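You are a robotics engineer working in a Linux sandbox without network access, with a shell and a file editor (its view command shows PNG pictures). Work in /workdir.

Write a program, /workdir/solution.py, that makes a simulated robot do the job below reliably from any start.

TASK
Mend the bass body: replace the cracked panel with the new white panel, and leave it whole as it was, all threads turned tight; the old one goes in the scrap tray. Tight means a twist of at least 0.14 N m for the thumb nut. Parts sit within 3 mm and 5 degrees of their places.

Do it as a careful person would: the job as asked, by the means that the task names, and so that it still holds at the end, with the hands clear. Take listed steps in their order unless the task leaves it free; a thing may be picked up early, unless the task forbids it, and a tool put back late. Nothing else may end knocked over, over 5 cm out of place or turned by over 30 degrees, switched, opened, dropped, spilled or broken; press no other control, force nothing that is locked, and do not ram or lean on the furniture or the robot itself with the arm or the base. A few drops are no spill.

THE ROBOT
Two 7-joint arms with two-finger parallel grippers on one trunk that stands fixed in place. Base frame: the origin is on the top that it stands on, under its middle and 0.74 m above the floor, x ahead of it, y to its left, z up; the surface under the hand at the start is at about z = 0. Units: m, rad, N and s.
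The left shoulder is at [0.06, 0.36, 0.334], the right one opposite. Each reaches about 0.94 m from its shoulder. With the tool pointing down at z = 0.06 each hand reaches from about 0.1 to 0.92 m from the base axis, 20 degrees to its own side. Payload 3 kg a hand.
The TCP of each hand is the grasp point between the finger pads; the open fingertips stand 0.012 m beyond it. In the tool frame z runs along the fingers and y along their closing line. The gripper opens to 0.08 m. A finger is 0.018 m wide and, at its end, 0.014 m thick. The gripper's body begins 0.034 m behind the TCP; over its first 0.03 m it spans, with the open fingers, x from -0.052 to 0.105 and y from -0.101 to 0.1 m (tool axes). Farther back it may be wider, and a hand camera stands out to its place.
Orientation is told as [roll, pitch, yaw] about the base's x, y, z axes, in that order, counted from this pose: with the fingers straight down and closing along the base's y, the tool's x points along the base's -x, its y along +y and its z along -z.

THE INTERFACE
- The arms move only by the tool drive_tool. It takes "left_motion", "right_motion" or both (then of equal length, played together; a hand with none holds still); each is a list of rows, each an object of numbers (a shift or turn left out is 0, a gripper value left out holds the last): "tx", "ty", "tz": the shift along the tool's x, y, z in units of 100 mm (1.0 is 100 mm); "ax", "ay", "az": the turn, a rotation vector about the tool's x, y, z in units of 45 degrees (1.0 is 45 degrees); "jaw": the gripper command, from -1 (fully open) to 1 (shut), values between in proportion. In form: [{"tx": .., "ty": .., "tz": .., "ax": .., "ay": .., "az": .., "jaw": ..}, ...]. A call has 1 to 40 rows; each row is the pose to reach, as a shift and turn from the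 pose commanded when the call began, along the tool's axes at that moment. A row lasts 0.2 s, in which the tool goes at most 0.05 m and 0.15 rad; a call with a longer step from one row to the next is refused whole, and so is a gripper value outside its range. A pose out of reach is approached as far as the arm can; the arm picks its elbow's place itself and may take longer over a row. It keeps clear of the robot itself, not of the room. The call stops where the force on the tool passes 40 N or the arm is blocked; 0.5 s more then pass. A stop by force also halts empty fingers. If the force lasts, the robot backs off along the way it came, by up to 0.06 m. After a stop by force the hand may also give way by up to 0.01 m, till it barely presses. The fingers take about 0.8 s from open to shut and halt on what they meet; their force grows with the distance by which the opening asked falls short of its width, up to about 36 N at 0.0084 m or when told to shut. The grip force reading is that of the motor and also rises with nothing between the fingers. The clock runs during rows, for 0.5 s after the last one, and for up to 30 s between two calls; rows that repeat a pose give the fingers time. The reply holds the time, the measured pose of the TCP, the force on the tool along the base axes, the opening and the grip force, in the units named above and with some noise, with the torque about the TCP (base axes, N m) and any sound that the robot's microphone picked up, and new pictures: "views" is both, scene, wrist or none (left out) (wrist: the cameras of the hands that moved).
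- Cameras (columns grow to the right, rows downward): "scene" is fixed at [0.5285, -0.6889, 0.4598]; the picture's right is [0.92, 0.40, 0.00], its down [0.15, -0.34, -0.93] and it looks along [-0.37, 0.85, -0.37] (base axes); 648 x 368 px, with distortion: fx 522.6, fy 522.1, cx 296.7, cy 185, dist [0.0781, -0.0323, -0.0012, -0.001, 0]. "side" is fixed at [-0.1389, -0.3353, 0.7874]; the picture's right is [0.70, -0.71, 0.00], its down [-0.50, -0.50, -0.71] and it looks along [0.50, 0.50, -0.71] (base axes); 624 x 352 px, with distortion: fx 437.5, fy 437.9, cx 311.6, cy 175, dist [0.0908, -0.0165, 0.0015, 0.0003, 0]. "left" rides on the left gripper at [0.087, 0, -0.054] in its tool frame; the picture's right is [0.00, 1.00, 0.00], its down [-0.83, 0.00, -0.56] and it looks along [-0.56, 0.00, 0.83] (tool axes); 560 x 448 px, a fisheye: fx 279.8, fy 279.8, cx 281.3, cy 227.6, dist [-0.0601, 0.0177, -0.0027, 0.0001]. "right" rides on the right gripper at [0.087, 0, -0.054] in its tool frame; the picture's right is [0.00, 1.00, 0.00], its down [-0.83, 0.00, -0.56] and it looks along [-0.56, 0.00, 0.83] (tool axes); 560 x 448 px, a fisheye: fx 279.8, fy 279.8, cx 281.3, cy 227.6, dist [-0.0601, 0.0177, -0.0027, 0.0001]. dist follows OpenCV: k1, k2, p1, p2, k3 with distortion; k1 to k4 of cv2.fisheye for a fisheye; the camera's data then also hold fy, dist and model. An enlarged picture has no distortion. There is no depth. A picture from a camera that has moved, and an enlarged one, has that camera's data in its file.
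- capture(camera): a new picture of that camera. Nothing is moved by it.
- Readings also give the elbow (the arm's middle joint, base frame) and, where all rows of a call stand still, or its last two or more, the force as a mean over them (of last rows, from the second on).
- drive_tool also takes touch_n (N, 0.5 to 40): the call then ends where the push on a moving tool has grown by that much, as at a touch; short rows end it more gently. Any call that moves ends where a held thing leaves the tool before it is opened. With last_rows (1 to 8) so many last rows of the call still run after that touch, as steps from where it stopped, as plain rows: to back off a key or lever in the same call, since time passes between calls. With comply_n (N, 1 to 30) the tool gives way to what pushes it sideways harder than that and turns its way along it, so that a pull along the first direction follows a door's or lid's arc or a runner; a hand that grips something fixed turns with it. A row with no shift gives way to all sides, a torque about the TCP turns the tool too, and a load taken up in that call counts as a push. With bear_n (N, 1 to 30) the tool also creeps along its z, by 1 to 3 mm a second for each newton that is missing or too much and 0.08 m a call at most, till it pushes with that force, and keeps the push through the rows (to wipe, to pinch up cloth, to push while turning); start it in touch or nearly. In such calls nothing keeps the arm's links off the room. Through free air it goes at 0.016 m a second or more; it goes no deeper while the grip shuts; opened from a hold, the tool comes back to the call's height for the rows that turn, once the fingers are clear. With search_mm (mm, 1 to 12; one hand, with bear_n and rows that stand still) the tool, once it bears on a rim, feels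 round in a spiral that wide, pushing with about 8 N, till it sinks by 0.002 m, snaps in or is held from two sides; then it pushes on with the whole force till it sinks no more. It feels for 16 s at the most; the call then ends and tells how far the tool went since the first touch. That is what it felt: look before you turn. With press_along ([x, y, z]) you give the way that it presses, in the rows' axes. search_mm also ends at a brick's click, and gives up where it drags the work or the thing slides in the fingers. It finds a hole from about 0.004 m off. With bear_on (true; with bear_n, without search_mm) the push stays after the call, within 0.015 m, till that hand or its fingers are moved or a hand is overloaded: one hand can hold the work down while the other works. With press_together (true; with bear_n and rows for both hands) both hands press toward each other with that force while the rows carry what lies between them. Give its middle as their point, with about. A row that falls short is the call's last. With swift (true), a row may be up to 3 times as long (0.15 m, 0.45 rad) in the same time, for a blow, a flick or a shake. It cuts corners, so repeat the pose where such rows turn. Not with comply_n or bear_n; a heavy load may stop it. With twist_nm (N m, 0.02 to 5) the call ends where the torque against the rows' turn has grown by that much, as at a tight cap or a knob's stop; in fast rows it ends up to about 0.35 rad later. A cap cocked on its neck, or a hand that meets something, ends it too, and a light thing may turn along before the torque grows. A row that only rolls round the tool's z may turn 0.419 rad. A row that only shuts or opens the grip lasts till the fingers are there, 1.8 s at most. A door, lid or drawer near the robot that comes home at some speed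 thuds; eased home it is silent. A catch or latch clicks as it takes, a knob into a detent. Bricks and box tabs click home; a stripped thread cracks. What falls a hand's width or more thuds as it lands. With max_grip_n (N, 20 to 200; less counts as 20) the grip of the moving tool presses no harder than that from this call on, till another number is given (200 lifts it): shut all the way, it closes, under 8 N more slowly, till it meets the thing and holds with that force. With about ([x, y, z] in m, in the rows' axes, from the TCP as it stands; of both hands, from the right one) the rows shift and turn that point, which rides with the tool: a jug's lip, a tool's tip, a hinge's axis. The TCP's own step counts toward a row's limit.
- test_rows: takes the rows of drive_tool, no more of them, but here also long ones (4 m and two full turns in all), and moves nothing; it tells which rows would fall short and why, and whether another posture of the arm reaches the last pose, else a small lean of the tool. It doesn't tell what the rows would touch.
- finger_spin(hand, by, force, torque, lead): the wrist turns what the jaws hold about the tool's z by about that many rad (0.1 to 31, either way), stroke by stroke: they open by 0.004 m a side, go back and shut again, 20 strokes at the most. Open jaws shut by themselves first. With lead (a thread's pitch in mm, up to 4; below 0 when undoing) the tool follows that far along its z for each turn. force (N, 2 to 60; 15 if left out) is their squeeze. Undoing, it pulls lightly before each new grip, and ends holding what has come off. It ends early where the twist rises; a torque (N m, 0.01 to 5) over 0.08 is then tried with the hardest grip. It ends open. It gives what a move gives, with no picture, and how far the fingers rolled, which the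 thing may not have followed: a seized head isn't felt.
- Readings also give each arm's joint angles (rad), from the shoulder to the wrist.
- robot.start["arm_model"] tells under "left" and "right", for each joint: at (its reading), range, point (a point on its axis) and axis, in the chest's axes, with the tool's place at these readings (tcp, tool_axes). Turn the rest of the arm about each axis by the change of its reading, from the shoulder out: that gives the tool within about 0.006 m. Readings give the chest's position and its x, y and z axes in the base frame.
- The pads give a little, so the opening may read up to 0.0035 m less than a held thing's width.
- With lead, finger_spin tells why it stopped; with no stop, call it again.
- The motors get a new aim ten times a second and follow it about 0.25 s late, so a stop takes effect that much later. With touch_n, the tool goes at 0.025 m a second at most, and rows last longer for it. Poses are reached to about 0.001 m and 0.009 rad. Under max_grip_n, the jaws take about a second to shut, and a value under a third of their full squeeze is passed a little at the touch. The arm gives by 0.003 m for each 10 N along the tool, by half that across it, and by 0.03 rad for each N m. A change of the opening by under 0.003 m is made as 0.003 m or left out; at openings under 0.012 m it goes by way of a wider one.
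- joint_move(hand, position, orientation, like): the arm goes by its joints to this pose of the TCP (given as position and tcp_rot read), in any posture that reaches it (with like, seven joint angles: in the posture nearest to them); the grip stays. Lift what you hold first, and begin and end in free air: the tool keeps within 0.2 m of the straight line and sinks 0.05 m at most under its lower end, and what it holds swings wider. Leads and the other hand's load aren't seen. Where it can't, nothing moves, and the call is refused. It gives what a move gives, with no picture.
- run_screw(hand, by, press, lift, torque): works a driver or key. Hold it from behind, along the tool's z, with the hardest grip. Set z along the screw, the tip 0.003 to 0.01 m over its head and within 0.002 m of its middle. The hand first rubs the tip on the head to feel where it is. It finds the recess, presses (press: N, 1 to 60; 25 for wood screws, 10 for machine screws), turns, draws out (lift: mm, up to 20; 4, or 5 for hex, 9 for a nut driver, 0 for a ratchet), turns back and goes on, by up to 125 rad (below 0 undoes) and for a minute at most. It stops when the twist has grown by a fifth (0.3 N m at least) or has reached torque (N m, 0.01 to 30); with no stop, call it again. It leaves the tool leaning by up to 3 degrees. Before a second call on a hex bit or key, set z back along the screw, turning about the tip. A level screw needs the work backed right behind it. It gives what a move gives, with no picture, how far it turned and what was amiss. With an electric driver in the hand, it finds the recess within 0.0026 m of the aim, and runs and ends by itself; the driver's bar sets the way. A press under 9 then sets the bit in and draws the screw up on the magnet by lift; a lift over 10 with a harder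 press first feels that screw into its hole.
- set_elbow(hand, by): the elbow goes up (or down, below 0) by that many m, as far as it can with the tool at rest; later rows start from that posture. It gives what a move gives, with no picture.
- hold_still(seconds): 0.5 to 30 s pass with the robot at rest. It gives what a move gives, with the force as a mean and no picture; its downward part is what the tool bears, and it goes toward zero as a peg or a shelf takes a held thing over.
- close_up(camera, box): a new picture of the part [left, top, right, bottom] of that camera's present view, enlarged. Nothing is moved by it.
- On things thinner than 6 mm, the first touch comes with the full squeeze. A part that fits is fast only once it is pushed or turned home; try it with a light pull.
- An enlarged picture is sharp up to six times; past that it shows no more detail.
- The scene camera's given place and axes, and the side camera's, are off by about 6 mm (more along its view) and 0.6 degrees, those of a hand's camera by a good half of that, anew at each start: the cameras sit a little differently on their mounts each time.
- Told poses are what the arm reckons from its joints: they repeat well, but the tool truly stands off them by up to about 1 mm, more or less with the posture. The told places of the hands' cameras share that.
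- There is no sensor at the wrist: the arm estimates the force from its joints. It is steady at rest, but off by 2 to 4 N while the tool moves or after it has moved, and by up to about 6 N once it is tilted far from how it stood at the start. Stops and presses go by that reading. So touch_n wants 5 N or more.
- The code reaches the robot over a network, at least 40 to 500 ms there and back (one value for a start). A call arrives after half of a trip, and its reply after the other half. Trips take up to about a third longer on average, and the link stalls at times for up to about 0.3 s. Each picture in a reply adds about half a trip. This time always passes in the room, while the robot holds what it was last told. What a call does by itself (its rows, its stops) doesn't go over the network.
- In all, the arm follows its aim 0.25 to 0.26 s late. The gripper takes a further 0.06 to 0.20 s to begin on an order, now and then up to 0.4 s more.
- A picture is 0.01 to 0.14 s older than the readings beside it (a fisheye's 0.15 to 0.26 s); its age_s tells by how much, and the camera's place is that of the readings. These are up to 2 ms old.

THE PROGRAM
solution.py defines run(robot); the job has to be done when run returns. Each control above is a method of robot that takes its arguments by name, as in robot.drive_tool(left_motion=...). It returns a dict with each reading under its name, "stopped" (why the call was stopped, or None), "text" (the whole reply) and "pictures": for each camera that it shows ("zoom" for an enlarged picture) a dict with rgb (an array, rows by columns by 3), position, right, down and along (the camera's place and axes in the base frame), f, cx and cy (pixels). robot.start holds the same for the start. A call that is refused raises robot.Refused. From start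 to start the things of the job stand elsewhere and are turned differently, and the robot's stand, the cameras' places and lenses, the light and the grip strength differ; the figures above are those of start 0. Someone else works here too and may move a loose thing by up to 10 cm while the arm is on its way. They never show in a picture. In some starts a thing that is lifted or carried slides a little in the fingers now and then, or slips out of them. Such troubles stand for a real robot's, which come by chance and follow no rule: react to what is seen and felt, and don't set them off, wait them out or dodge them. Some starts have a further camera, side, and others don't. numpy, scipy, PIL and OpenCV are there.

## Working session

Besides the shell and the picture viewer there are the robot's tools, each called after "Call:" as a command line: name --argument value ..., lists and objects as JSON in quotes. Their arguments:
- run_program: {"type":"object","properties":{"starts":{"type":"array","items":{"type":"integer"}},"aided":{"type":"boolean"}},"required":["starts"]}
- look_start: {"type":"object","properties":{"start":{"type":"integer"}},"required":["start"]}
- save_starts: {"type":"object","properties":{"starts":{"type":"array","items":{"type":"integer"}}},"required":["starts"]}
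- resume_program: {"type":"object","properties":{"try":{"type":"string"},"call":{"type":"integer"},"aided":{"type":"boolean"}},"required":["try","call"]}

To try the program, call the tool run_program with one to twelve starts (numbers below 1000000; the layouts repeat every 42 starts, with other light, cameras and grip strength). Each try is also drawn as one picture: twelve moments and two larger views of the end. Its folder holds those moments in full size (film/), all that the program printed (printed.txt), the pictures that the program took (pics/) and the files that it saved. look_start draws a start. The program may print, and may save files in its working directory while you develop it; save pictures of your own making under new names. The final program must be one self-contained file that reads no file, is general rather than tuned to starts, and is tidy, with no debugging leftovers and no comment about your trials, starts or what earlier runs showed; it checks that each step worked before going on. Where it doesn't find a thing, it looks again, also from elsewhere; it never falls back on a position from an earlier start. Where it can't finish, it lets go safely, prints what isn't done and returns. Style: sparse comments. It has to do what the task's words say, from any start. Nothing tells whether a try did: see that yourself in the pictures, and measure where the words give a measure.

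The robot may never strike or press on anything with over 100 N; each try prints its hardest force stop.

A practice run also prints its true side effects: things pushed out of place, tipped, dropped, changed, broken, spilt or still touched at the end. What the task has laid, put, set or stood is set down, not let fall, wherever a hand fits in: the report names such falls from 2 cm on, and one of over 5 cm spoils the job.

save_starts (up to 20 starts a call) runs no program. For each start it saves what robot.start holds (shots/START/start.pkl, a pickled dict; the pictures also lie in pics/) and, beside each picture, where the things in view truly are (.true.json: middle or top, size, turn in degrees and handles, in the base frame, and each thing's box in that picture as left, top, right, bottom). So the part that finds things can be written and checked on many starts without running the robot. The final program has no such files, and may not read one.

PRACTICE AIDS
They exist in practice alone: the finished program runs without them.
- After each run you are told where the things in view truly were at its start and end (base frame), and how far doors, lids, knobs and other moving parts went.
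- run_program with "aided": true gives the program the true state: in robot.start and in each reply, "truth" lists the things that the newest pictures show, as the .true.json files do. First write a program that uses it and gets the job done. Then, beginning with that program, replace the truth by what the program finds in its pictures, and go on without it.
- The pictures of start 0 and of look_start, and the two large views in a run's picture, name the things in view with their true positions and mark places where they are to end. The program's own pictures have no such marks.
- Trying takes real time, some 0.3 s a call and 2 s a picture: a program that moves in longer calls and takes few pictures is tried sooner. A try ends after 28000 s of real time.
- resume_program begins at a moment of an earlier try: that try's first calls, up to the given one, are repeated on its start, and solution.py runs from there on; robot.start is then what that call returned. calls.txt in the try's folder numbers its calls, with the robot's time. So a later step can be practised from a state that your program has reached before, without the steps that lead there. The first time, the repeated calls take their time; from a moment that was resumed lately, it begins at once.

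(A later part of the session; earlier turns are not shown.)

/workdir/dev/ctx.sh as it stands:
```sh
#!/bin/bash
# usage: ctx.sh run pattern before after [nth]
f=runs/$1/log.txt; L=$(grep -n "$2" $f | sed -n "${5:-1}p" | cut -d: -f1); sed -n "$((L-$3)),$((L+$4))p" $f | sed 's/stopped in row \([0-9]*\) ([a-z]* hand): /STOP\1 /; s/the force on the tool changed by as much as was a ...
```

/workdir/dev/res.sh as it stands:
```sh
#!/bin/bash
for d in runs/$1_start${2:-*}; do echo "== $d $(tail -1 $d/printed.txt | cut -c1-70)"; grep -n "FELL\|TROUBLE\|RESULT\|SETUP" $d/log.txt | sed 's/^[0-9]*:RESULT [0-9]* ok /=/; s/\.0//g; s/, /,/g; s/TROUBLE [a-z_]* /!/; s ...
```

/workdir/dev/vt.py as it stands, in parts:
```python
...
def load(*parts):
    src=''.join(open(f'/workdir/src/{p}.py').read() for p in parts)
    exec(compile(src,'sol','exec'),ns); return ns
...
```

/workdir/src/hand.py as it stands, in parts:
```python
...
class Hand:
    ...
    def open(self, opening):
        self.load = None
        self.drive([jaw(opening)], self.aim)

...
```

```bash
cd /workdir; cat src/view.py; cat src/dev.py; cat src/t13.py; cat src/t12.py
```

```text
# Colours are [log brightness, log red/green, log green/blue].
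TEAL = np.array([4.54, -0.33, 0.10])


class Shape:
    """A convex solid about its middle, with its colour, that colour's spread and a shape to tell it from."""

    def __init__(self, name, points, colour, spread, unlike=None):
        self.name, self.points, self.unlike = name, np.asarray(points, float), unlike
        self.colour, self.spread = np.array(colour), np.array(spread)
        self.half = self.points.max(0)
        self.round = self.half[0] < 0.02

    def likeness(self, tones):
        like = np.exp(-0.5 * np.sum(((tones - self.colour) / self.spread) ** 2, -1))
        return like ** 2 / (like + 4 * self.unlike.likeness(tones) + 1e-9) if self.unlike else like


def turned(profile):
    """Points of a solid of revolution from (radius, height) pairs in mm."""
    a = np.linspace(0, 2 * math.pi, 40, endpoint=False)
    return np.array([[r * math.cos(t), r * math.sin(t), z] for r, z in profile for t in a]) / 1000


def slab(length, width, height, corner):
    """Points of a box with rounded upright edges, sizes in mm."""
    ring = [[math.copysign(length / 2 - corner, math.cos(t)) + corner * math.cos(t),
             math.copysign(width / 2 - corner, math.sin(t)) + corner * math.sin(t)]
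            for k in range(4) for t in k * QUARTER + np.linspace(0.001, QUARTER - 0.001, 6)]
    return np.array([[x, y, z] for x, y in ring for z in (-height / 2, height / 2)]) / 1000


POSTS = (-0.072, -0.024, 0.024, 0.072)  # along a panel; the first is the switch
POST_PITCH = 0.048
HOLE = 0.0046
BODY_TOP = 0.044
OLD_PANEL = Shape('cracked panel', slab(192, 42, 8, 8), [4.35, 0.25, 0.80], [0.45, 0.12, 0.16])
NEW_PANEL = Shape('white panel', slab(192, 42, 8, 8), [5.10, 0.05, 0.20], [0.35, 0.10, 0.14])
TRAY = Shape('scrap tray', slab(237, 98, 25, 10), [3.90, 1.10, 0.35], [0.60, 0.30, 0.25])
TIP = Shape('switch tip', turned([(7, -10), (6.9, 6.3), (5.8, 8), (3, 9.4), (0, 10)]), [3.96, 0.66, 1.48], [0.6, 0.18, 0.5])
KNOB = Shape('dome knob', turned([(10.7, -9), (10.5, 6.3), (7, 7.9), (0, 9)]), [3.10, 0.10, 0.20], [0.45, 0.3, 0.3])
NUT = Shape('thumb nut', turned([(11.1, -4), (11.1, 4)]), [4.10, 0.28, 1.10], [0.9, 0.22, 0.42], OLD_PANEL)


class Thing:
    """A shape at a pose, with the holes that show in it. sure is the share of its outline that the last fit found."""

    def __init__(self, shape, place, axes=None, holes=()):
        self.shape, self.place, self.holes = shape, np.array(place, float), holes
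        self.axes = np.eye(3) if axes is None else np.array(axes)
        self.sure = 0.0

    @property
    def yaw(self):
        return math.atan2(self.axes[1, 0], self.axes[0, 0])

    @property
    def tilt(self):
        return math.acos(np.clip(self.axes[2, 2], -1, 1))

    @property
    def foot(self):
        return self.place[2] + np.min(self.shape.points @ self.axes[2])

    @property
    def roll(self):
        return math.atan2(self.axes[2, 1], self.axes[2, 2])

    @property
    def on_edge(self):
        return abs(math.sin(self.roll)) > 0.65

    @property
    def lies(self):
        """Whether it would come to rest on its side."""
        return abs(math.tan(self.tilt)) > self.shape.half[0] / self.shape.half[2]

    def point(self, *local):
        return self.place + self.axes @ local

    def shifted(self, change):
        return Thing(self.shape, self.point(*change[:3]), self.axes @ turn(change[3:]), self.holes)

    def flipped(self):
        return self.shifted(np.array([0, 0, 0, math.pi, 0, 0]))


def tones(rgb):
    log = np.log(rgb + 4.0)
    return np.stack([log.mean(-1), log[..., 0] - log[..., 1], log[..., 1] - log[..., 2]], -1)


class View:
    """A picture of a hand camera. mount corrects its told pose: a shift and a turn in its own axes."""

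    def __init__(self, picture, mount, fingers_apart=False):
        self.rgb, self.fingers_apart = np.asarray(picture['rgb'], np.float32), fingers_apart
        self.told = np.array(picture['position'], float)
        u, _, v = np.linalg.svd(np.array([picture['right'], picture['down'], picture['along']], float).T)
        self.told_axes = u @ v
        self.focal = np.array([picture['f'], picture.get('fy', picture['f'])])
        self.centre = np.array([picture['cx'], picture['cy']])
        self.dist = picture['dist'] if picture.get('model') == 'fisheye' else None
        self.set_mount(mount)
        all_tones = tones(self.rgb[::4, ::4]).reshape(-1, 3)
        teal = all_tones[(all_tones[:, 1] < -0.18) & (all_tones[:, 0] > 3.6)]
        self.cast = np.clip(np.median(teal, 0) - TEAL, [-0.4, -0.08, -0.08], [0.4, 0.08, 0.08]) if len(teal) > 300 else 0

    def set_mount(self, mount):
        self.eye = self.told + self.told_axes @ mount[:3]
        self.axes = self.told_axes @ turn(mount[3:])

    def project(self, points):
        c = (points - self.eye) @ self.axes
        if self.dist is None:
            return self.centre + self.focal * c[..., :2] / np.maximum(c[..., 2:], 1e-6)
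        r = np.hypot(c[..., 0], c[..., 1]) + 1e-12
        a = np.minimum(np.arctan2(r, c[..., 2]), 1.6)
        bent = a * np.polyval([*self.dist[::-1], 1.0], a * a)
        return self.centre + self.focal * c[..., :2] * (bent / r)[..., None]

    def shows(self, points):
        """Which points lie in the picture, and above or between the fingers that fill its lower part."""
        c, pixels = (points - self.eye) @ self.axes, self.project(points)
        across, down, ahead = np.moveaxis(c, -1, 0)
        inside = np.all((pixels > 4) & (pixels < np.array(self.rgb.shape[1::-1]) - 5), -1)
        between = self.fingers_apart & (np.abs(across) < 0.15 * ahead) & (down < 0.7 * ahead)
        return inside & ((down < 0.26 * ahead) | between) & (ahead > 0.55 * np.linalg.norm(c, axis=-1))

    def in_line(self, a, b):
        """Whether a lies on the line of sight to b."""
        ray = (a - self.eye) / np.linalg.norm(a - self.eye)
        return np.linalg.norm(np.cross(ray, b - self.eye)) < 0.01

    def sample(self, pixels):
        return cv2.remap(self.rgb, pixels.astype(np.float32), None, cv2.INTER_LINEAR, borderMode=cv2.BORDER_REPLICATE)

    def plan(self, middle, half, z, cell):
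        """The level plane z about middle as a map: colours, places, and which cells are shown."""
        x, y = (middle[i] + np.arange(-half[i], half[i] + cell / 2, cell) for i in (0, 1))
        places = np.stack([*np.meshgrid(x, y), np.full((len(y), len(x)), z)], -1)
        return self.sample(self.project(places)), places, self.shows(places)

    def colour_match(self, thing):
        """How well the colours just inside a thing's outline suit it, from 0 to 1."""
        pixels, middle = self.outline(thing)[1], self.project(thing.place)
        inside = np.vstack([middle, middle + 0.75 * (pixels - middle)])
        return thing.shape.likeness(tones(self.sample(inside[None])) - self.cast).mean()

    def sees_bore(self, thing):
        """Whether the top of a standing thing has a dark middle."""
        middle, rim = (self.sample(self.project(turned([(r, 0)]) + thing.place + UP * thing.shape.half[2])[None]).mean()
                       for r in (2, 7))
        log('BORE', thing.shape.name, middle, rim)  #DEV
        return middle < 0.5 * rim

    def trace(self, thing, ring, count, side):
        """Points along a closed line of the thing, with their pixels and normals (outward for side 1)."""
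        ring = np.vstack([ring, ring[:1]])
        way = np.r_[0, np.cumsum(np.linalg.norm(np.diff(ring, axis=0), axis=1))]
        stops = np.linspace(0, way[-1], count, endpoint=False)
        points, before, after = (np.stack([np.interp((stops + d) % way[-1], way, c) for c in ring.T], 1)
                                 for d in (0, -0.0005, 0.0005))
        pixels, a, b = (self.project(p @ thing.axes.T + thing.place) for p in (points, before, after))
        normals = (b - a)[:, ::-1] * [1, -1]
        normals /= np.linalg.norm(normals, axis=1, keepdims=True) + 1e-9
        return points, pixels, normals * side * np.sign(np.sum(normals * (pixels - pixels.mean(0))))

    def outline(self, thing):
        """The shown points of the thing's silhouette (in its own axes), their pixels and outward normals."""
        shape = thing.shape
        rays = shape.points @ thing.axes.T + thing.place - self.eye
        ahead = np.mean(rays / np.linalg.norm(rays, axis=1, keepdims=True), 0)
        flat = rays @ np.linalg.svd(ahead[None])[2][1:].T / np.maximum(rays @ ahead, 1e-4)[:, None]
        hull = shape.points[cv2.convexHull(np.float32(flat * 1000), returnPoints=False)[:, 0]]
        lines = [self.trace(thing, hull, 70 if shape.round else 200, 1)]
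        lines += [self.trace(thing, turned([(HOLE * 1000, 4)]) + [u, 0, 0], 20, -1) for u in thing.holes]
        points, pixels, normals = (np.vstack(part) for part in zip(*lines))
        up = thing.axes[2] if shape.round else np.trunc(thing.axes[2] / np.abs(thing.axes[2]).max())
        clear_of_foot = points @ up > np.min(shape.points @ up) + 0.2 * shape.half[2]  # shadows and reflections blur the foot
        keep = self.shows(points @ thing.axes.T + thing.place) & clear_of_foot
        return points[keep], pixels[keep], normals[keep]

    def edges(self, thing, reach):
        """Where the picture has the thing's edge, within reach pixels of its outline."""
        points, pixels, normals = self.outline(thing)
        if len(points) == 0:
            return points, pixels, normals, 0
        steps = np.arange(-reach - 3, reach + 3.1, 0.5)
        lines = pixels[:, None] + steps[:, None] * normals[:, None]
        along = normals[:, None, ::-1] * [1, -1]
        rgb = sum(self.sample(lines + d * along) for d in (-1, 0, 1)) / 3
        slope = np.linalg.norm(rgb[:, 8:-4] - rgb[:, 4:-8], axis=-1)
        inner, outer = (thing.shape.likeness(tones(part) - self.cast)
                        for part in ((rgb[:, :-12] + rgb[:, 2:-10]) / 2, (rgb[:, 12:] + rgb[:, 10:-2]) / 2))
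        score = slope * np.sqrt(inner) * np.clip(1.2 - outer / (inner + 1e-6), 0.1, 1)
        score *= np.exp(-0.5 * (steps[6:-6] / reach) ** 2)
        rows, last = np.arange(len(points)), slope.shape[1] - 2
        best = np.clip(score.argmax(1), 1, last)
        good = score[rows, best] > 4
        for _ in range(2):
            best = np.clip(best + np.stack([slope[rows, best + d] for d in (-1, 0, 1)]).argmax(0) - 1, 1, last)
        low, top, high = (slope[rows, best + d] for d in (-1, 0, 1))
        good &= (top >= low) & (top >= high)
        offset = steps[6:-6][best] + 0.25 * (high - low) / np.maximum(2 * top - low - high, 1e-6)
        return points[good], (pixels + offset[:, None] * normals)[good], normals[good], len(points)


# How far a pose may be off, in shift and turn along its own axes; zero holds it.
UPRIGHT = np.array([0.01, 0.01, 0, 0, 0, 0])
LOOSE = np.array([0.01, 0.01, 0.004, 0, 0, 0])
LEVEL = np.array([0.01, 0.01, 0, 0, 0, 0.1])
TILTED = np.array([0.01, 0.01, 0.005, 0.03, 0.03, 0.05])
FREE = np.array([0.015, 0.015, 0.015, 0.2, 0.2, 0.2])
ON_EDGE = np.array([0.015, 0.002, 0.01, 0.3, 0.2, 0.05])
IN_HAND = np.array([0.008, 0.0007, 0.004, 0.01, 0.1, 0.01])
MOUNT_PLAY = np.array([0.003, 0.003, 0.003, 0.008, 0.008, 0.008])
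NEAR, WIDE = (9, 5, 3, 2), (20, 14, 9, 5, 3, 2)  # pixels within which edges are sought, round by round


def fit(views, things, play, reaches=NEAR, mount=None):
    """Move the things (and the camera's mount, if given) till their outlines lie on the pictures' edges."""
    play = np.vstack([np.broadcast_to(play, (len(things), 6)), MOUNT_PLAY * (mount is not None), np.zeros(6)])
    play[-1, :len(things)] = 0.4  # pixels by which blur may swell an outline
    free, change = play > 0, np.zeros_like(play)

    def posed():
        if mount is not None:
            for view in views:
                view.set_mount(mount + change[-2])
        return [thing.shifted(c) for thing, c in zip(things, change)]

    def misses(found):
        now = posed()
        return [np.sum((view.project(points @ now[k].axes.T + now[k].place) - pixels) * normals, 1) + change[-1, k]
                for view, k, (points, pixels, normals, _) in found]

    def residuals(x, found):
        change[free] = x * play[free]
        return np.concatenate(misses(found))

    x = np.zeros(free.sum())
    for reach in reaches:
        found = [(view, k, view.edges(thing, reach)) for k, thing in enumerate(posed()) for view in views]
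        miss = residuals(x, found)
        slopes = np.stack([(residuals(x + d, found) - miss) / 0.01 for d in 0.01 * np.eye(len(x))], 1)
        step = np.zeros_like(x)
        for scale in np.array([1, 0.5, 0.3, 0.2, 0.2, 0.2]) * reach:
            weighted = slopes.T / (1 + ((miss + slopes @ step) / scale) ** 2) ** 2 / (0.5 * reach) ** 2
            step = -np.linalg.solve(weighted @ slopes + np.eye(len(x)), weighted @ miss + x)
        x += step
        residuals(x, found)
    result, hits, seen = posed(), np.zeros(len(things)), np.zeros(len(things))
    for miss, (_, k, edges) in zip(misses(found), found):
        hits[k] += np.sum(np.abs(miss) < 1)
        seen[k] += edges[3]
    for k, thing in enumerate(result):
        thing.sure = hits[k] / max(seen[k], 50)
        thing.swell = change[-1, k]  #DEV
    return result if mount is None else (result, mount + change[-2])


def best_fit(views, guesses, play, reaches=NEAR):
    return max((fit(views, [guess], play, reaches)[0] for guess in guesses), key=lambda thing: thing.sure)


def search(view, shape, middle, half, z, count=1, on_edge=False):
    """The likeliest level poses of a shape at height z about middle, best first."""
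    cell, half_width = 0.0015 if shape.round else 0.003, 0.007 if on_edge else shape.half[1]
    rgb, places, shown = view.plan(middle, np.add(half, shape.half[0] + 0.01), z, cell)
    like = np.float32(np.sqrt(shape.likeness(tones(rgb) - view.cast)) * shown)
    n = int((shape.half[0] + 0.025) / cell)
    x, y = np.meshgrid(*[np.arange(-n, n + 1) * cell] * 2)
    best, angle = np.full(like.shape, -1.0), np.zeros(like.shape)
    for yaw in [0.0] if shape.round else np.arange(0, math.pi, math.pi / 48):
        u, v = x * math.cos(yaw) + y * math.sin(yaw), y * math.cos(yaw) - x * math.sin(yaw)
        out = np.hypot(x, y) - shape.half[0] if shape.round else np.maximum(abs(u) - shape.half[0], abs(v) - half_width)
        core, rim = out < 0, (out > 0.003) & (out < 0.012)
        score = cv2.filter2D(like, -1, np.float32(core / core.sum() - rim / rim.sum()), borderType=cv2.BORDER_CONSTANT)
        angle[score > best] = yaw
        best = np.maximum(best, score)
    found = []
    for _ in range(count):
        i = np.unravel_index(best.argmax(), best.shape)
        if best[i] < (0.12 if shape.round else 0.2):
            break
        found.append(Thing(shape, places[i], spin(angle[i])))
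        found[-1].sure = best[i]
        best[np.linalg.norm(places - places[i], axis=-1) < 2 * shape.half[1]] = -1
    return found


def fits_on_edge(views, guess):
    """The good fits of a panel that stands or leans on a long edge, on the body or on the table."""
    floor = BODY_TOP if guess.place[2] > BODY_TOP else 0.002
    for roll in (-1.5, -0.9, 0.9, 1.5):
        for side in (-0.006, 0.006):
            start = guess.shifted(np.array([0, side, 0, roll, 0, 0]))
            start.place[2] += floor - start.foot
            thing, = fit(views, [start], ON_EDGE, WIDE)
            if thing.on_edge and thing.sure > 0.7 and abs(thing.foot - floor) < 0.006:
                yield thing


def in_any_attitude(views, guess):
    """The best fit of a thing that may have fallen; it counts as level unless another attitude fits clearly better."""
    shape = guess.shape

    def merit(thing):
        sunk = guess.foot - 0.003 - thing.foot if shape.round else 0
        return thing.sure - 20 * max(sunk, 0)

    def best(guesses, reaches):
        return max((fit(views, [thing], FREE, reaches)[0] for thing in guesses), key=merit)

    if shape is TRAY:
        return best_fit(views, [guess], LEVEL, WIDE)
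    if shape.round:
        level = best_fit(views, [Thing(shape, guess.place)], FREE * [1, 1, 1, 0, 0, 0], WIDE)
        others = [spin(k * math.pi / 4) @ turn([0, tilt, 0]) for k in range(8) for tilt in (0.6, QUARTER)] + [guess.axes]
    else:
        level = best_fit(views, [Thing(shape, guess.place, spin(guess.yaw), POSTS)], FREE * [1, 1, 1, 0, 0, 1], WIDE)
        others = [guess.axes @ turn([0, pitch, 0]) for pitch in (-0.3, 0, 0.3)]
    if level.sure > 0.95:
        return level
    others, sight = [Thing(shape, guess.place, axes, level.holes) for axes in others], views[0].eye - guess.place
    for other in others:
        other.place += sight / sight[2] * (guess.foot - other.foot) * shape.round
    other = best(others, WIDE)
    if shape.round and 0.35 < other.sure < 0.8:  # stronger edges nearby may have misled the fit
        other = best([other] + others, NEAR)
        nudges = np.diag([0.004, 0.004, 0.004, 0.4, 0.4, 0])
        for _ in range(2):
            other = best([other.shifted(nudge) for nudge in (*nudges, *-nudges[:5])], NEAR)
    if not shape.round and max(level.sure, other.sure) < 0.8:
        other = max([other, *fits_on_edge(views, guess)], key=merit)
    return other if merit(other) > merit(level) + 0.08 else level


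_LOG = open('log.txt', 'w')
_N = [0]
_T = {}
def log(*a):
    _LOG.write(' '.join(str(np.round(x, 4).tolist()) if isinstance(x, (np.ndarray, float, np.floating)) else str(x) for x in a) + '\n'); _LOG.flush()
def trace_test(r):
    _N[0] += 1; log(f'  #{_N[0]} test', r['text'][:150])
def trace(h, name, args):
    r = h.reply; _N[0] += 1
    a = {k: v for k, v in args.items() if not k.endswith('motion') and k != 'hand'}
    heard = [l[:140] for l in r['text'].split('\n') if 'heard' in l or 'short' in l]
    p = h.pose; held = ''
    ts = [t for t in r.get('truth', []) if 'centre' in t]
    if ts:
        t = min(ts, key=lambda t: np.linalg.norm(np.array(t['centre']) - p[:3] + [0, 0, 0.008]))
        if h.load: held = f"HELD {t['name']} {np.round(axes_of(p).T @ (t['centre'] - p[:3]) * 1000).astype(int).tolist()} y{t['yaw']:.0f} t{t['tilt']}"
        _T['all'] = ts
    log(f"  #{_N[0]} t{r['time_s']} {h.side[0]}", p[:3], np.round(p[3:], 3), 'F', h.read('ft_force'), 'Mz', h.read('moment')[2], 'op', h.opening, h.read('finger_force'), *a.values(), str(r['stopped'] or '')[:90], heard or '', held, 'Q', np.round(h.read('joint angles'), 1))
def seen(tag, t):
    if t is None: return log('SEE', tag, None)
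    ts = [k for k in _T.get('all', []) if k['name'] == t.shape.name]; e = ''
    if ts:
        k = min(ts, key=lambda k: np.linalg.norm(k['centre'] - t.place)); e = f"err {np.round((t.place - k['centre']) * 1000, 1).tolist()} true yaw {k['yaw']} tilt {k['tilt']}"
    log('SEE', tag, t.shape.name, t.place, 'yaw', round(math.degrees(t.yaw), 1), 'tilt', round(math.degrees(math.acos(min(1, t.axes[2, 2])))), 'sure', round(t.sure, 2), 'sw', round(getattr(t, 'swell', 0), 2), e)
_SAB = {'left': 0, 'right': 0, 'n': 0, 'rng': np.random.default_rng()}
def sabotage(h, rows, touch):
    if not h.load or _SAB['n'] >= (2 if h.side == 'left' else 3):
        return
    hits = np.flatnonzero(_SAB['rng'].random(len(rows)) < _SAB[h.side] * (0.3 if touch else 1))
    if len(hits) == 0:
        return
    _SAB['n'] += 1
    k = hits[0]; log('SABOTAGE row', k, 'of', len(rows))
    rows = rows[:k + 1]
    h.call('drive_tool', **{h.side + '_motion': rows}, **({'touch_n': touch} if touch else {}))
    h.load = None
    h.call('drive_tool', **{h.side + '_motion': [jaw(h.opening + 0.006)]})
    h.call('hold_still', seconds=1.0)
    p = h.pose
    near = [t for t in h.reply.get('truth', []) if 'centre' in t and 'body' not in t['name'] and 'tray' not in t['name'] and gap(t['centre'], p) < 0.12]
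    log('FELL', [(t['name'][:7], t['centre'], t['yaw'], t['tilt']) for t in sorted(near, key=lambda t: gap(t['centre'], p))[:2]])
    h.aim = p
    raise Slipped('a part slipped from the fingers')


import pickle
_KEEP = []
_look = Hand.look
def _keep_look(self, *a, **k):
    v = _look(self, *a, **k)
    if len(_KEEP) < 8:
        _KEEP.append((dict(self.reply['pictures'][self.side]), v.fingers_apart, self.reply.get('truth')))
    return v
Hand.look = _keep_look

def run(robot):
    steps = plan(robot); c = steps[0][1]; p = steps[1][1]; h = p.hand; rng = np.random.default_rng(); n = 0
    def grab(part):
        if p.taken_at is None:
            return p.take(part, p.posts, p.posts, LEVEL)
        if not p.take(part, p.locate(part), p.posts, FREE if part.dropped else TILTED):
            raise Trouble('needs another hold')
    for _, worker, *step in steps:
        try:
            if step[0] in (p.scrap, p.mount):
                part = step[1]
                attempt(p, grab, part)
                for k in range(5):
                    n += 1
                    try:
                        u = rng.uniform(0.003, 0.13); v = (-0.064 if part is p.old else 0.1) * u + rng.normal(0, 0.002)
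                        to = p.placing(p.posts.shifted(np.array([u, v, 0, 0, 0, 0]))); to[2] = CARRY
                        d = np.array([0, 0.025 if part is p.old else -0.025, 0, 0, 0, 0]) * rng.integers(2)
                        h.move(pose(at(to - d, h.aim[2]), to[3], to[4:]), to - d, step=0.025)
                        h.load = None
                        h.drive([{**row(h.aim, to), **jaw(0.047)}, {**row(h.aim, to + d)}], to + d)
                        h.call('hold_still', seconds=1.5)
                    except Trouble as t:
                        log('SETUP FAILED', t)
                    t = next((t for t in h.reply['truth'] if t['name'] == part.shape.name), dict(centre=[0, 0, 0], yaw=0, tilt=-1))
                    log('FELL', n, part.name, np.round((t['centre'] - p.posts.place) * 1000).tolist(), t['yaw'], t['tilt'])
                    part.place, part.dropped, part.fell = h.aim[:3], True, True
                    slip, t0 = part.place.copy(), h.reply['time_s']; _KEEP.clear()
                    try:
                        p.recover(part); attempt(p, grab, part); log('RESULT', n, 'ok', round(h.reply['time_s'] - t0))
                    finally:
                        pickle.dump(dict(looks=list(_KEEP), mount=h.mount, slip=slip, name=part.shape.name, fell=t), open(f'drop{n}.pkl', 'wb'))
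                p.recover(part)
            attempt(worker, *step)
            if step[0] == c.come_back:
                break
        except Trouble as t:
            print('failed', n, t); return
    print('ok')


def run(robot):
    steps = plan(robot); c = steps[0][1]; p = steps[1][1]; h = p.hand
    def q(tag): print(tag, np.round(h.read('joint angles')[:3], 1).tolist(), end=' ')
    print([np.round(j['range'], 2).tolist() for j in robot.start['arm_model']['right']['joints']] if 'joints' in robot.start['arm_model']['right'] else list(robot.start['arm_model']['right']))
    c.hand.back_off(); p.make_room(); q('park'); c.survey(); c.make_room()
    for k in range(3):
        p.survey(); q('tray')
        try:
            g = p.holding(p.posts, 0)
            h.move(p.approach(g)[0]); h.move(raised(g, 0.1)); h.move(raised(g, 0.045)); q('grip')
            h.move(raised(g, 0.045) + [0.015, 0.235, 0, 0, 0, 0], pose(at(p.tray.place, 0.08), QUARTER), step=0.025); q('over')
        except Trouble as t:
            q(str(t))
        h.move(pose([0.38, h.aim[1], 0.2], QUARTER)); p.make_room(); q('park'); print()
```

```bash
cd /workdir; dev/res.sh 055; W=260 dev/ctx.sh 055_start114 TROUBLE 12 12
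```

```text
== runs/055_start104 ok
223:1 cracked panel [2,15,30]t0 =27 246:2 cracked panel [2,37,30]t0 =25 269:3 cracked panel [17,90,14]t47 =60 312:4 cracked panel [10,119,1]t28 =29 336:5 cracked panel [1,32,30]t0 =27 412:6 white panel [-10,32,17]t68 =60 453:7 white panel [-51,138,-42]t0 =40 486:8 white panel [-62,130,-42]t0 =28 510:9 white panel [-23,162,-42]t1 =27 534:10 white panel [-28,86,0]t0 =36 
== runs/055_start105 ok
224:1 cracked panel [8,115,7]t32 =28 249:2 cracked panel [23,94,0]t0 =24 273:3 cracked panel [23,94,0]t0 =24 297:4 cracked panel [38,49,2]t178 343:!cracked panel cannot be gripped where it lies 389:!cracked panel cannot be gripped where it lies 435:!cracked panel cannot be gripped where it lies 481:!cracked panel cannot be gripped where it lies =215 505:5 cracked panel [11,67,17]t117 =58 611:6 white panel [-0,12,30]t0 =22 635:7 white panel [-0,-13,30]t0 =22 659:8 white panel [-14,69,16]t56 =49 700:9 white panel [-35,44,0]t180 =23 724:10 white panel [-48,133,-42]t180 =42 837:!white panel does not lie on body 
== runs/055_start114 failed 0 the right hand cannot reach there
216:!right hand cannot reach there 226:!right hand cannot reach there 236:!right hand cannot reach there 246:!right hand cannot reach there 256:!right hand cannot reach there 266:!right hand cannot reach there 276:!right hand cannot reach there 279:!right hand cannot reach there 
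== runs/055_start124 failed 4 the cracked panel cannot be gripped where it lies
224:1 cracked panel [14,79,16]t58 =62 268:2 cracked panel [2,-11,30]t0 =26 292:3 cracked panel [-10,114,6]t32 313:!cracked panel is not where it was 334:!cracked panel is not where it was =91 364:4 cracked panel [39,51,2]t179 410:!cracked panel cannot be gripped where it lies 456:!cracked panel cannot be gripped where it lies 504:!cracked panel cannot be gripped where it lies 550:!cracked panel cannot be gripped where it lies 596:!cracked panel cannot be gripped where it lies 642:!cracked panel cannot be gripped where it lies 688:!cracked panel cannot be gripped where it lies 734:!cracked panel cannot be gripped where it lies 
== runs/055_start129 failed 1 the cracked panel cannot be gripped where it lies
223:1 cracked panel [39,50,2]t179 268:!cracked panel cannot be gripped where it lies 313:!cracked panel cannot be gripped where it lies 358:!cracked panel cannot be gripped where it lies 403:!cracked panel cannot be gripped where it lies 448:!cracked panel cannot be gripped where it lies 493:!cracked panel cannot be gripped where it lies 539:!cracked panel cannot be gripped where it lies 584:!cracked panel cannot be gripped where it lies 
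== runs/055_start134 ok
224:1 cracked panel [-20,-3,17]t107 242:!right hand cannot reach there 245:!right hand cannot reach there 248:!right hand cannot reach there 251:!right hand cannot reach there =59 277:2 cracked panel [14,135,-3]t165 =24 301:3 cracked panel [14,90,15]t129 318:!grasp missed 335:!grasp missed =76 359:4 cracked panel [14,129,-2]t164 =26 383:5 cracked panel [11,37,17]t117 404:!a part slipped from fingers =105 509:6 white panel [-14,82,15]t55 524:!grasp missed =71 567:7 white panel [19,-13,17]t90 583:!a part slipped from fingers =69 624:8 white panel [0,32,30]t0 =22 648:9 white panel [-13,68,16]t60 664:!grasp missed =81 704:SETUP FAILED a part slipped from fingers 705:10 white panel [113,23,15]t20 =26 
 #178 t412.8 r [0.3002,-0.0763,0.1344] [1.573,-0.002,-0.0] F [-0.9,0.0,0.2] Mz -0.01 op 0.08 0.0 Q [1.1,-0.1,-0.2,2.8,-0.1,0.4,-0.7]
 #179 test every row is in reach
 #180 t414.4 r [0.3003,-0.0769,0.2706] [1.571,0.002,0.004] F [-1.4,0.1,-2.0] Mz 0.07 op 0.08 0.1 Q [1.1,-0.5,-0.2,2.7,-0.1,0.9,-0.6]
 #181 t417.0 r [0.3197,0.1772,0.2704] [1.571,-0.0,0.005] F [-0.6,-0.4,-0.4] Mz 0.06 op 0.08 0.0 wrist Q [1.2,0.2,-0.0,2.0,0.0,1.0,-0.5]
 #182 t418.8 r [0.3905,0.1775,0.2706] [1.573,0.001,0.0] F [-1.9,-0.4,-0.8] Mz 0.04 op 0.08 0.0 wrist Q [1.1,0.3,-0.1,1.8,0.0,1.0,-0.6]
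SEE cand scrap tray [0.3481,0.1397,0.0125] yaw 85.0 tilt 0 sure 0.83 sw -0.54 err [1.1,0.7,-0.5] true yaw -95.0 tilt 0
SEE found scrap tray [0.3481,0.1397,0.0125] yaw 85.0 tilt 0 sure 0.83 sw -0.54 err [1.1,0.7,-0.5] true yaw -95.0 tilt 0
 #183 test every row is in reach
 #184 t423.3 r [0.2986,-0.1621,0.134] [1.573,0.003,0.0] F [0.7,2.1,0.2] Mz 0.19 op 0.049 0.0 Q [0.9,-0.3,-0.3,3.0,-0.2,0.4,-0.8]
 #185 t425.1 r [0.2538,-0.1625,0.1596] [1.564,0.004,-0.0] F [0.7,0.5,-0.2] Mz 0.13 op 0.049 0.1 wrist Q [1.5,-0.8,-1.0,3.0,-0.9,0.8,-0.2]
SEE take cracked panel [0.2538,-0.1624,0.048] yaw 89.8 tilt 0 sure 0.98 sw 0.19 err [-0.2,0.6,0.0] true yaw -90.0 tilt 0
 #186 t426.1 r [0.2545,-0.1622,0.1423] [1.564,0.004,-0.0] F [-0.6,0.1,1.1] Mz 0.13 op 0.049 0.0 wrist ["right hand out of reach,approached as far as the arm can: row 1 (row 1: the arm would meet the robot's body; short by 0.011 m and 0.0 rad)"] Q [1.6,-0.7,-1.
TROUBLE grab the right hand cannot reach there
 #187 t427.2 r [0.2545,-0.1623,0.1419] [1.564,0.004,-0.0] F [-0.7,0.1,0.7] Mz 0.01 op 0.053 0.0 Q [1.6,-0.7,-1.1,3.0,-1.0,0.7,-0.1]
 #188 t428.2 r [0.2544,-0.1628,0.1426] [1.564,-0.003,-0.002] F [-0.5,0.9,1.0] Mz 0.17 op 0.053 0.1 Q [1.6,-0.7,-1.1,3.0,-1.0,0.7,-0.1]
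 #189 t430.4 r [0.2535,-0.1622,0.3599] [1.564,-0.003,-0.004] F [0.3,0.8,-0.1] Mz 0.03 op 0.053 0.1 Q [1.6,-1.1,-0.6,2.7,-0.5,1.5,-0.2]
 #190 t432.6 r [0.2544,-0.1624,0.3599] [1.562,-0.003,-0.002] F [-0.9,-0.5,0.9] Mz 0.05 op 0.053 0.1 [0.25417900000000004,-0.1623407,0.35997] [0,0,1.5640024300044326] [0.794279909986641,0,0,2.4,0,0.9,-0.7697225200177916] Q [0.8,-0.9,0.0,2.8,0.0,1.3,-0.8]
 #191 test every row is in reach
 #192 t434.7 r [0.2991,-0.1616,0.135] [1.571,-0.0,0.007] F [-0.4,-0.6,1.8] Mz 0.03 op 0.049 0.1 Q [0.7,-0.3,-0.1,3.0,-0.0,0.4,-0.9]
 #193 t436.6 r [0.2532,-0.162,0.1597] [1.571,0.003,-0.002] F [0.9,0.5,-0.7] Mz 0.26 op 0.049 0.1 wrist Q [1.5,-0.8,-1.0,3.0,-1.0,0.8,-0.1]
SEE take cracked panel [0.2543,-0.1625,0.048] yaw 89.8 tilt 0 sure 0.98 sw 0.26 err [0.3,0.5,0.0] true yaw -90.0 tilt 0
 #194 t437.6 r [0.2536,-0.1621,0.1445] [1.571,0.003,-0.002] F [0.0,0.8,1.5] Mz 0.14 op 0.049 0.0 wrist ["right hand out of reach,approached as far as the arm can: row 1 (row 1: the arm would meet the robot's body; short by 0.013 m and 0.0 rad)"] Q [1.6,-0.7,-1
TROUBLE grab the right hand cannot reach there
 #195 t438.7 r [0.2535,-0.1621,0.1444] [1.571,0.003,-0.002] F [0.1,0.9,1.6] Mz 0.14 op 0.053 0.1 Q [1.6,-0.7,-1.1,3.0,-1.0,0.8,-0.1]
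 #196 t439.7 r [0.2535,-0.1621,0.1448] [1.571,0.003,-0.004] F [-0.6,0.5,1.8] Mz 0.13 op 0.053 0.1 Q [1.6,-0.7,-1.1,3.0,-1.0,0.8,-0.1]
```

```bash
cd /workdir; ls runs | cut -d_ -f1 | uniq -c | tail -8; for d in runs/052* runs/053* runs/054*; do echo $d; tail -4 $d/printed.txt | cut -c1-300; done; grep -n " r \[" runs/055_start114/log.txt | sed 's/F \[.*Q/Q/' | head -14
```

```text
      1 048
      1 049
      8 050
     12 051
      4 052
      1 053
      4 054
      6 055
runs/052_start124
Done.
runs/052_start125
Done.
runs/052_start129
Trying again, as a part slipped from the fingers.
Trying again, as a part slipped from the fingers.
Trying again, as the thumb nut 2 does not get tight.
Done.
runs/052_start134
Done.
runs/053_start124
right hand out of reach, approached as far as the arm can: row 11 (row 11: the arm would meet the other arm; short by 0.011 m and 0.0 rad)
right joints allow a turn about the tool's z of: [0.0, -3.142]
chest position: [0.0001, -0.0001, 0.3339]
chest axes: [[1.0, 0.0, 0.0], [0.0, 1.0, 0.0], [0.0, 0.0, 1.0]]
runs/054_start105
['at', 'range', 'point', 'axis', 'slides', 'tcp', 'tool_axes']
park [-0.0, -0.6, -0.3] tray [0.7, 0.9, 0.9] grip [-0.3, 0.2, 1.2] over [0.6, 1.0, 0.7] park [-0.5, -0.5, 0.1] 
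tray [-1.5, -1.0, 2.2] grip [-0.6, -0.4, 1.8] over [-1.4, -0.9, 2.5] park [-2.7, 0.7, 2.5] 
tray [-1.6, -0.9, 2.4] grip [-1.0, -0.1, 2.1] over [-1.5, -0.9, 2.5] park [-2.7, 0.7, 2.5] 
runs/054_start124
['at', 'range', 'point', 'axis', 'slides', 'tcp', 'tool_axes']
park [-0.1, -0.6, -0.2] tray [-1.6, -0.9, 2.3] grip [-0.8, -0.2, 2.0] over [-1.6, -1.1, 2.5] park [-2.8, 0.7, 2.5] 
tray [-1.6, -0.9, 2.4] grip [-1.0, -0.1, 2.1] over [-1.6, -1.1, 2.5] park [-2.8, 0.6, 2.6] 
tray [-1.6, -0.9, 2.4] grip [-1.1, -0.1, 2.2] over [-1.6, -1.1, 2.5] park [-2.8, 0.6, 2.6] 
runs/054_start129
['at', 'range', 'point', 'axis', 'slides', 'tcp', 'tool_axes']
park [-0.2, -0.6, -0.1] tray [-1.8, -1.1, 2.5] grip [-1.0, -0.3, 2.1] over [-1.6, -1.2, 2.4] park [-2.8, 0.6, 2.6] 
tray [-1.8, -1.0, 2.5] grip [-1.0, -0.3, 2.1] over [-1.6, -1.2, 2.4] park [-2.8, 0.7, 2.6] 
tray [-1.8, -1.0, 2.5] grip [-1.0, -0.3, 2.1] over [-1.6, -1.2, 2.4] park [-2.9, 0.6, 2.6] 
runs/054_start134
['at', 'range', 'point', 'axis', 'slides', 'tcp', 'tool_axes']
park [0.1, -0.6, -0.4] tray [0.5, 0.5, 0.7] grip [0.3, -0.1, 0.7] over [0.6, 0.8, 0.5] park [-0.2, -0.6, -0.1] 
tray [0.3, 0.6, 0.9] grip [-0.1, -0.2, 1.2] over [-1.4, -0.8, 2.4] park [-2.8, 0.7, 2.6] 
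tray [-1.4, -0.6, 2.2] grip [-1.3, 0.2, 2.0] over [-1.4, -0.8, 2.5] park [-2.8, 0.7, 2.5] 
2:  #2 t3.4 r [0.4197, -0.3535, 0.3595] [0.0, 0.0, -0.004] Q [0.0, -0.6, 0.0, 2.6, 0.0, 1.2, 0.0]
3:  #3 t6.7 r [0.4201, -0.4798, 0.3597] [1.571, 0.003, 0.0] Q [-0.3, -0.5, -0.0, 2.5, -0.0, 1.2, -1.9]
193:  #169 t397.7 r [0.2991, -0.118, 0.2797] [-0.002, -0.002, -0.002] Q [0.8, -0.6, 0.0, 2.8, 0.0, 1.0, 0.8]
195:  #171 t399.6 r [0.2984, -0.1175, 0.1601] [0.0, -0.002, 0.0] Q [0.8, -0.3, 0.0, 2.9, 0.0, 0.5, 0.8]
197:  #173 t403.5 r [0.2985, -0.1176, 0.1609] [1.574, 0.0, 0.0] Q [1.0, -0.3, -0.3, 2.9, -0.1, 0.5, -0.7]
199:  #175 t407.3 r [0.2997, -0.1172, 0.16] [3.141, 0.002, -0.002] Q [1.2, -0.3, -0.5, 2.9, -0.3, 0.5, -2.1]
201:  #177 t411.2 r [0.2545, -0.0761, 0.1504] [1.571, 0.0, -0.002] Q [1.1, -0.2, -0.2, 2.9, -0.1, 0.5, -0.5]
204:  #178 t412.8 r [0.3002, -0.0763, 0.1344] [1.573, -0.002, -0.0] Q [1.1, -0.1, -0.2, 2.8, -0.1, 0.4, -0.7]
206:  #180 t414.4 r [0.3003, -0.0769, 0.2706] [1.571, 0.002, 0.004] Q [1.1, -0.5, -0.2, 2.7, -0.1, 0.9, -0.6]
207:  #181 t417.0 r [0.3197, 0.1772, 0.2704] [1.571, -0.0, 0.005] Q [1.2, 0.2, -0.0, 2.0, 0.0, 1.0, -0.5]
208:  #182 t418.8 r [0.3905, 0.1775, 0.2706] [1.573, 0.001, 0.0] Q [1.1, 0.3, -0.1, 1.8, 0.0, 1.0, -0.6]
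212:  #184 t423.3 r [0.2986, -0.1621, 0.134] [1.573, 0.003, 0.0] Q [0.9, -0.3, -0.3, 3.0, -0.2, 0.4, -0.8]
213:  #185 t425.1 r [0.2538, -0.1625, 0.1596] [1.564, 0.004, -0.0] Q [1.5, -0.8, -1.0, 3.0, -0.9, 0.8, -0.2]
215:  #186 t426.1 r [0.2545, -0.1622, 0.1423] [1.564, 0.004, -0.0] Q [1.6, -0.7, -1.1, 3.0, -1.0, 0.7, -0.1]
```

```bash
cd /workdir; python3 - <<'E'
import pickle,glob,numpy as np
f=sorted(glob.glob('shots/*/start.pkl'))[0]
s=pickle.load(open(f,'rb'))
print(f); print(s['arm_model']['right'])
import json
rows=[]
for d in sorted(glob.glob('shots/*'),key=lambda x:int(x.split('/')[1])):
    n=int(d.split('/')[1])
    for t in glob.glob(d+'/pics/*.true.json'):
        j=json.load(open(t)); j=j if isinstance(j,list) else j.get('things',j)
        c=[x for x in j if x['name']=='cracked panel']
        if c: rows.append((n,c[0].get('centre'),c[0].get('yaw'))); break
for r in rows:
    if r[0]<42: print(r[0],r[0]+84,r[0]+126,r[1],r[2], round(np.hypot(r[1][0]-0.06,r[1][1]+0.36),3))
E
```

```text
shots/0/start.pkl
{'at': [0.15935, -0.16197, 0.08308, 2.41135, 0.01693, 0.89099, 0.23073], 'range': [[-2.86234, 2.86234], [-1.72788, 1.72788], [-2.86234, 2.86234], [0.10472, 3.03687], [-2.86234, 2.86234], [-0.57596, 3.12414], [-3.64774, 2.07694]], 'point': [[0.06, -0.36, 0.0], [0.06, -0.36, 0.0], [0.0097, -0.3681, 0.3119], [0.0887, -0.3484, 0.3252], [0.4297, -0.267, 0.1481], [0.4297, -0.267, 0.1481], [0.5155, -0.2468, 0.0412]], 'axis': [[0.0, 0.0, 1.0], [-0.1586, 0.9873, 0.0], [-0.1592, -0.0256, 0.9869], [-0.239, 0.9709, -0.0134], [0.7575, 0.1778, -0.6282], [-0.2287, 0.9735, -0.0002], [0.0006, -0.0001, -1.0]], 'slides': [False, False, False, False, False, False, False], 'tcp': [0.5155, -0.2469, -0.0588], 'tool_axes': [[-1.0, 0.0001, -0.0006], [0.0001, 1.0, -0.0001], [0.0006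, -0.0001, -1.0]]}
0 84 126 [0.254, -0.113, 0.048] -90.0 0.314
1 85 127 [0.254, -0.113, 0.048] -90.0 0.314
2 86 128 [0.254, -0.113, 0.048] -90.0 0.314
3 87 129 [0.304, -0.013, 0.048] -90.0 0.424
4 88 130 [0.304, -0.063, 0.048] -90.0 0.384
5 89 131 [0.304, -0.113, 0.048] -90.0 0.347
6 90 132 [0.304, -0.013, 0.048] -90.0 0.424
7 91 133 [0.304, -0.163, 0.048] -90.0 0.314
8 92 134 [0.254, -0.113, 0.048] -90.0 0.314
9 93 135 [0.254, -0.163, 0.048] -90.0 0.276
10 94 136 [0.254, -0.163, 0.048] -90.0 0.276
11 95 137 [0.254, -0.013, 0.048] -90.0 0.398
12 96 138 [0.254, -0.113, 0.048] -90.0 0.314
13 97 139 [0.204, -0.113, 0.048] -90.0 0.286
14 98 140 [0.304, -0.163, 0.048] -90.0 0.314
15 99 141 [0.254, -0.113, 0.048] -90.0 0.314
16 100 142 [0.204, -0.113, 0.048] -90.0 0.286
17 101 143 [0.254, -0.113, 0.048] -90.0 0.314
18 102 144 [0.254, -0.113, 0.048] -90.0 0.314
19 103 145 [0.204, -0.113, 0.048] -90.0 0.286
20 104 146 [0.304, -0.063, 0.048] -90.0 0.384
21 105 147 [0.254, -0.013, 0.048] -90.0 0.398
22 106 148 [0.254, -0.113, 0.048] -90.0 0.314
23 107 149 [0.254, -0.113, 0.048] -90.0 0.314
24 108 150 [0.254, -0.163, 0.048] -90.0 0.276
25 109 151 [0.304, -0.113, 0.048] -90.0 0.347
26 110 152 [0.254, -0.113, 0.048] -90.0 0.314
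27 111 153 [0.304, -0.163, 0.048] -90.0 0.314
28 112 154 [0.254, -0.163, 0.048] -90.0 0.276
29 113 155 [0.204, -0.063, 0.048] -90.0 0.33
30 114 156 [0.254, -0.163, 0.048] -90.0 0.276
31 115 157 [0.304, -0.163, 0.048] -90.0 0.314
32 116 158 [0.304, -0.013, 0.048] -90.0 0.424
33 117 159 [0.304, -0.113, 0.048] -90.0 0.347
34 118 160 [0.304, -0.113, 0.048] -90.0 0.347
35 119 161 [0.304, -0.163, 0.048] -90.0 0.314
36 120 162 [0.254, -0.113, 0.048] -90.0 0.314
37 121 163 [0.254, -0.113, 0.048] -90.0 0.314
38 122 164 [0.204, -0.063, 0.048] -90.0 0.33
39 123 165 [0.254, -0.113, 0.048] -90.0 0.314
40 124 166 [0.254, -0.013, 0.048] -90.0 0.398
41 125 167 [0.254, -0.113, 0.048] -90.0 0.314
```

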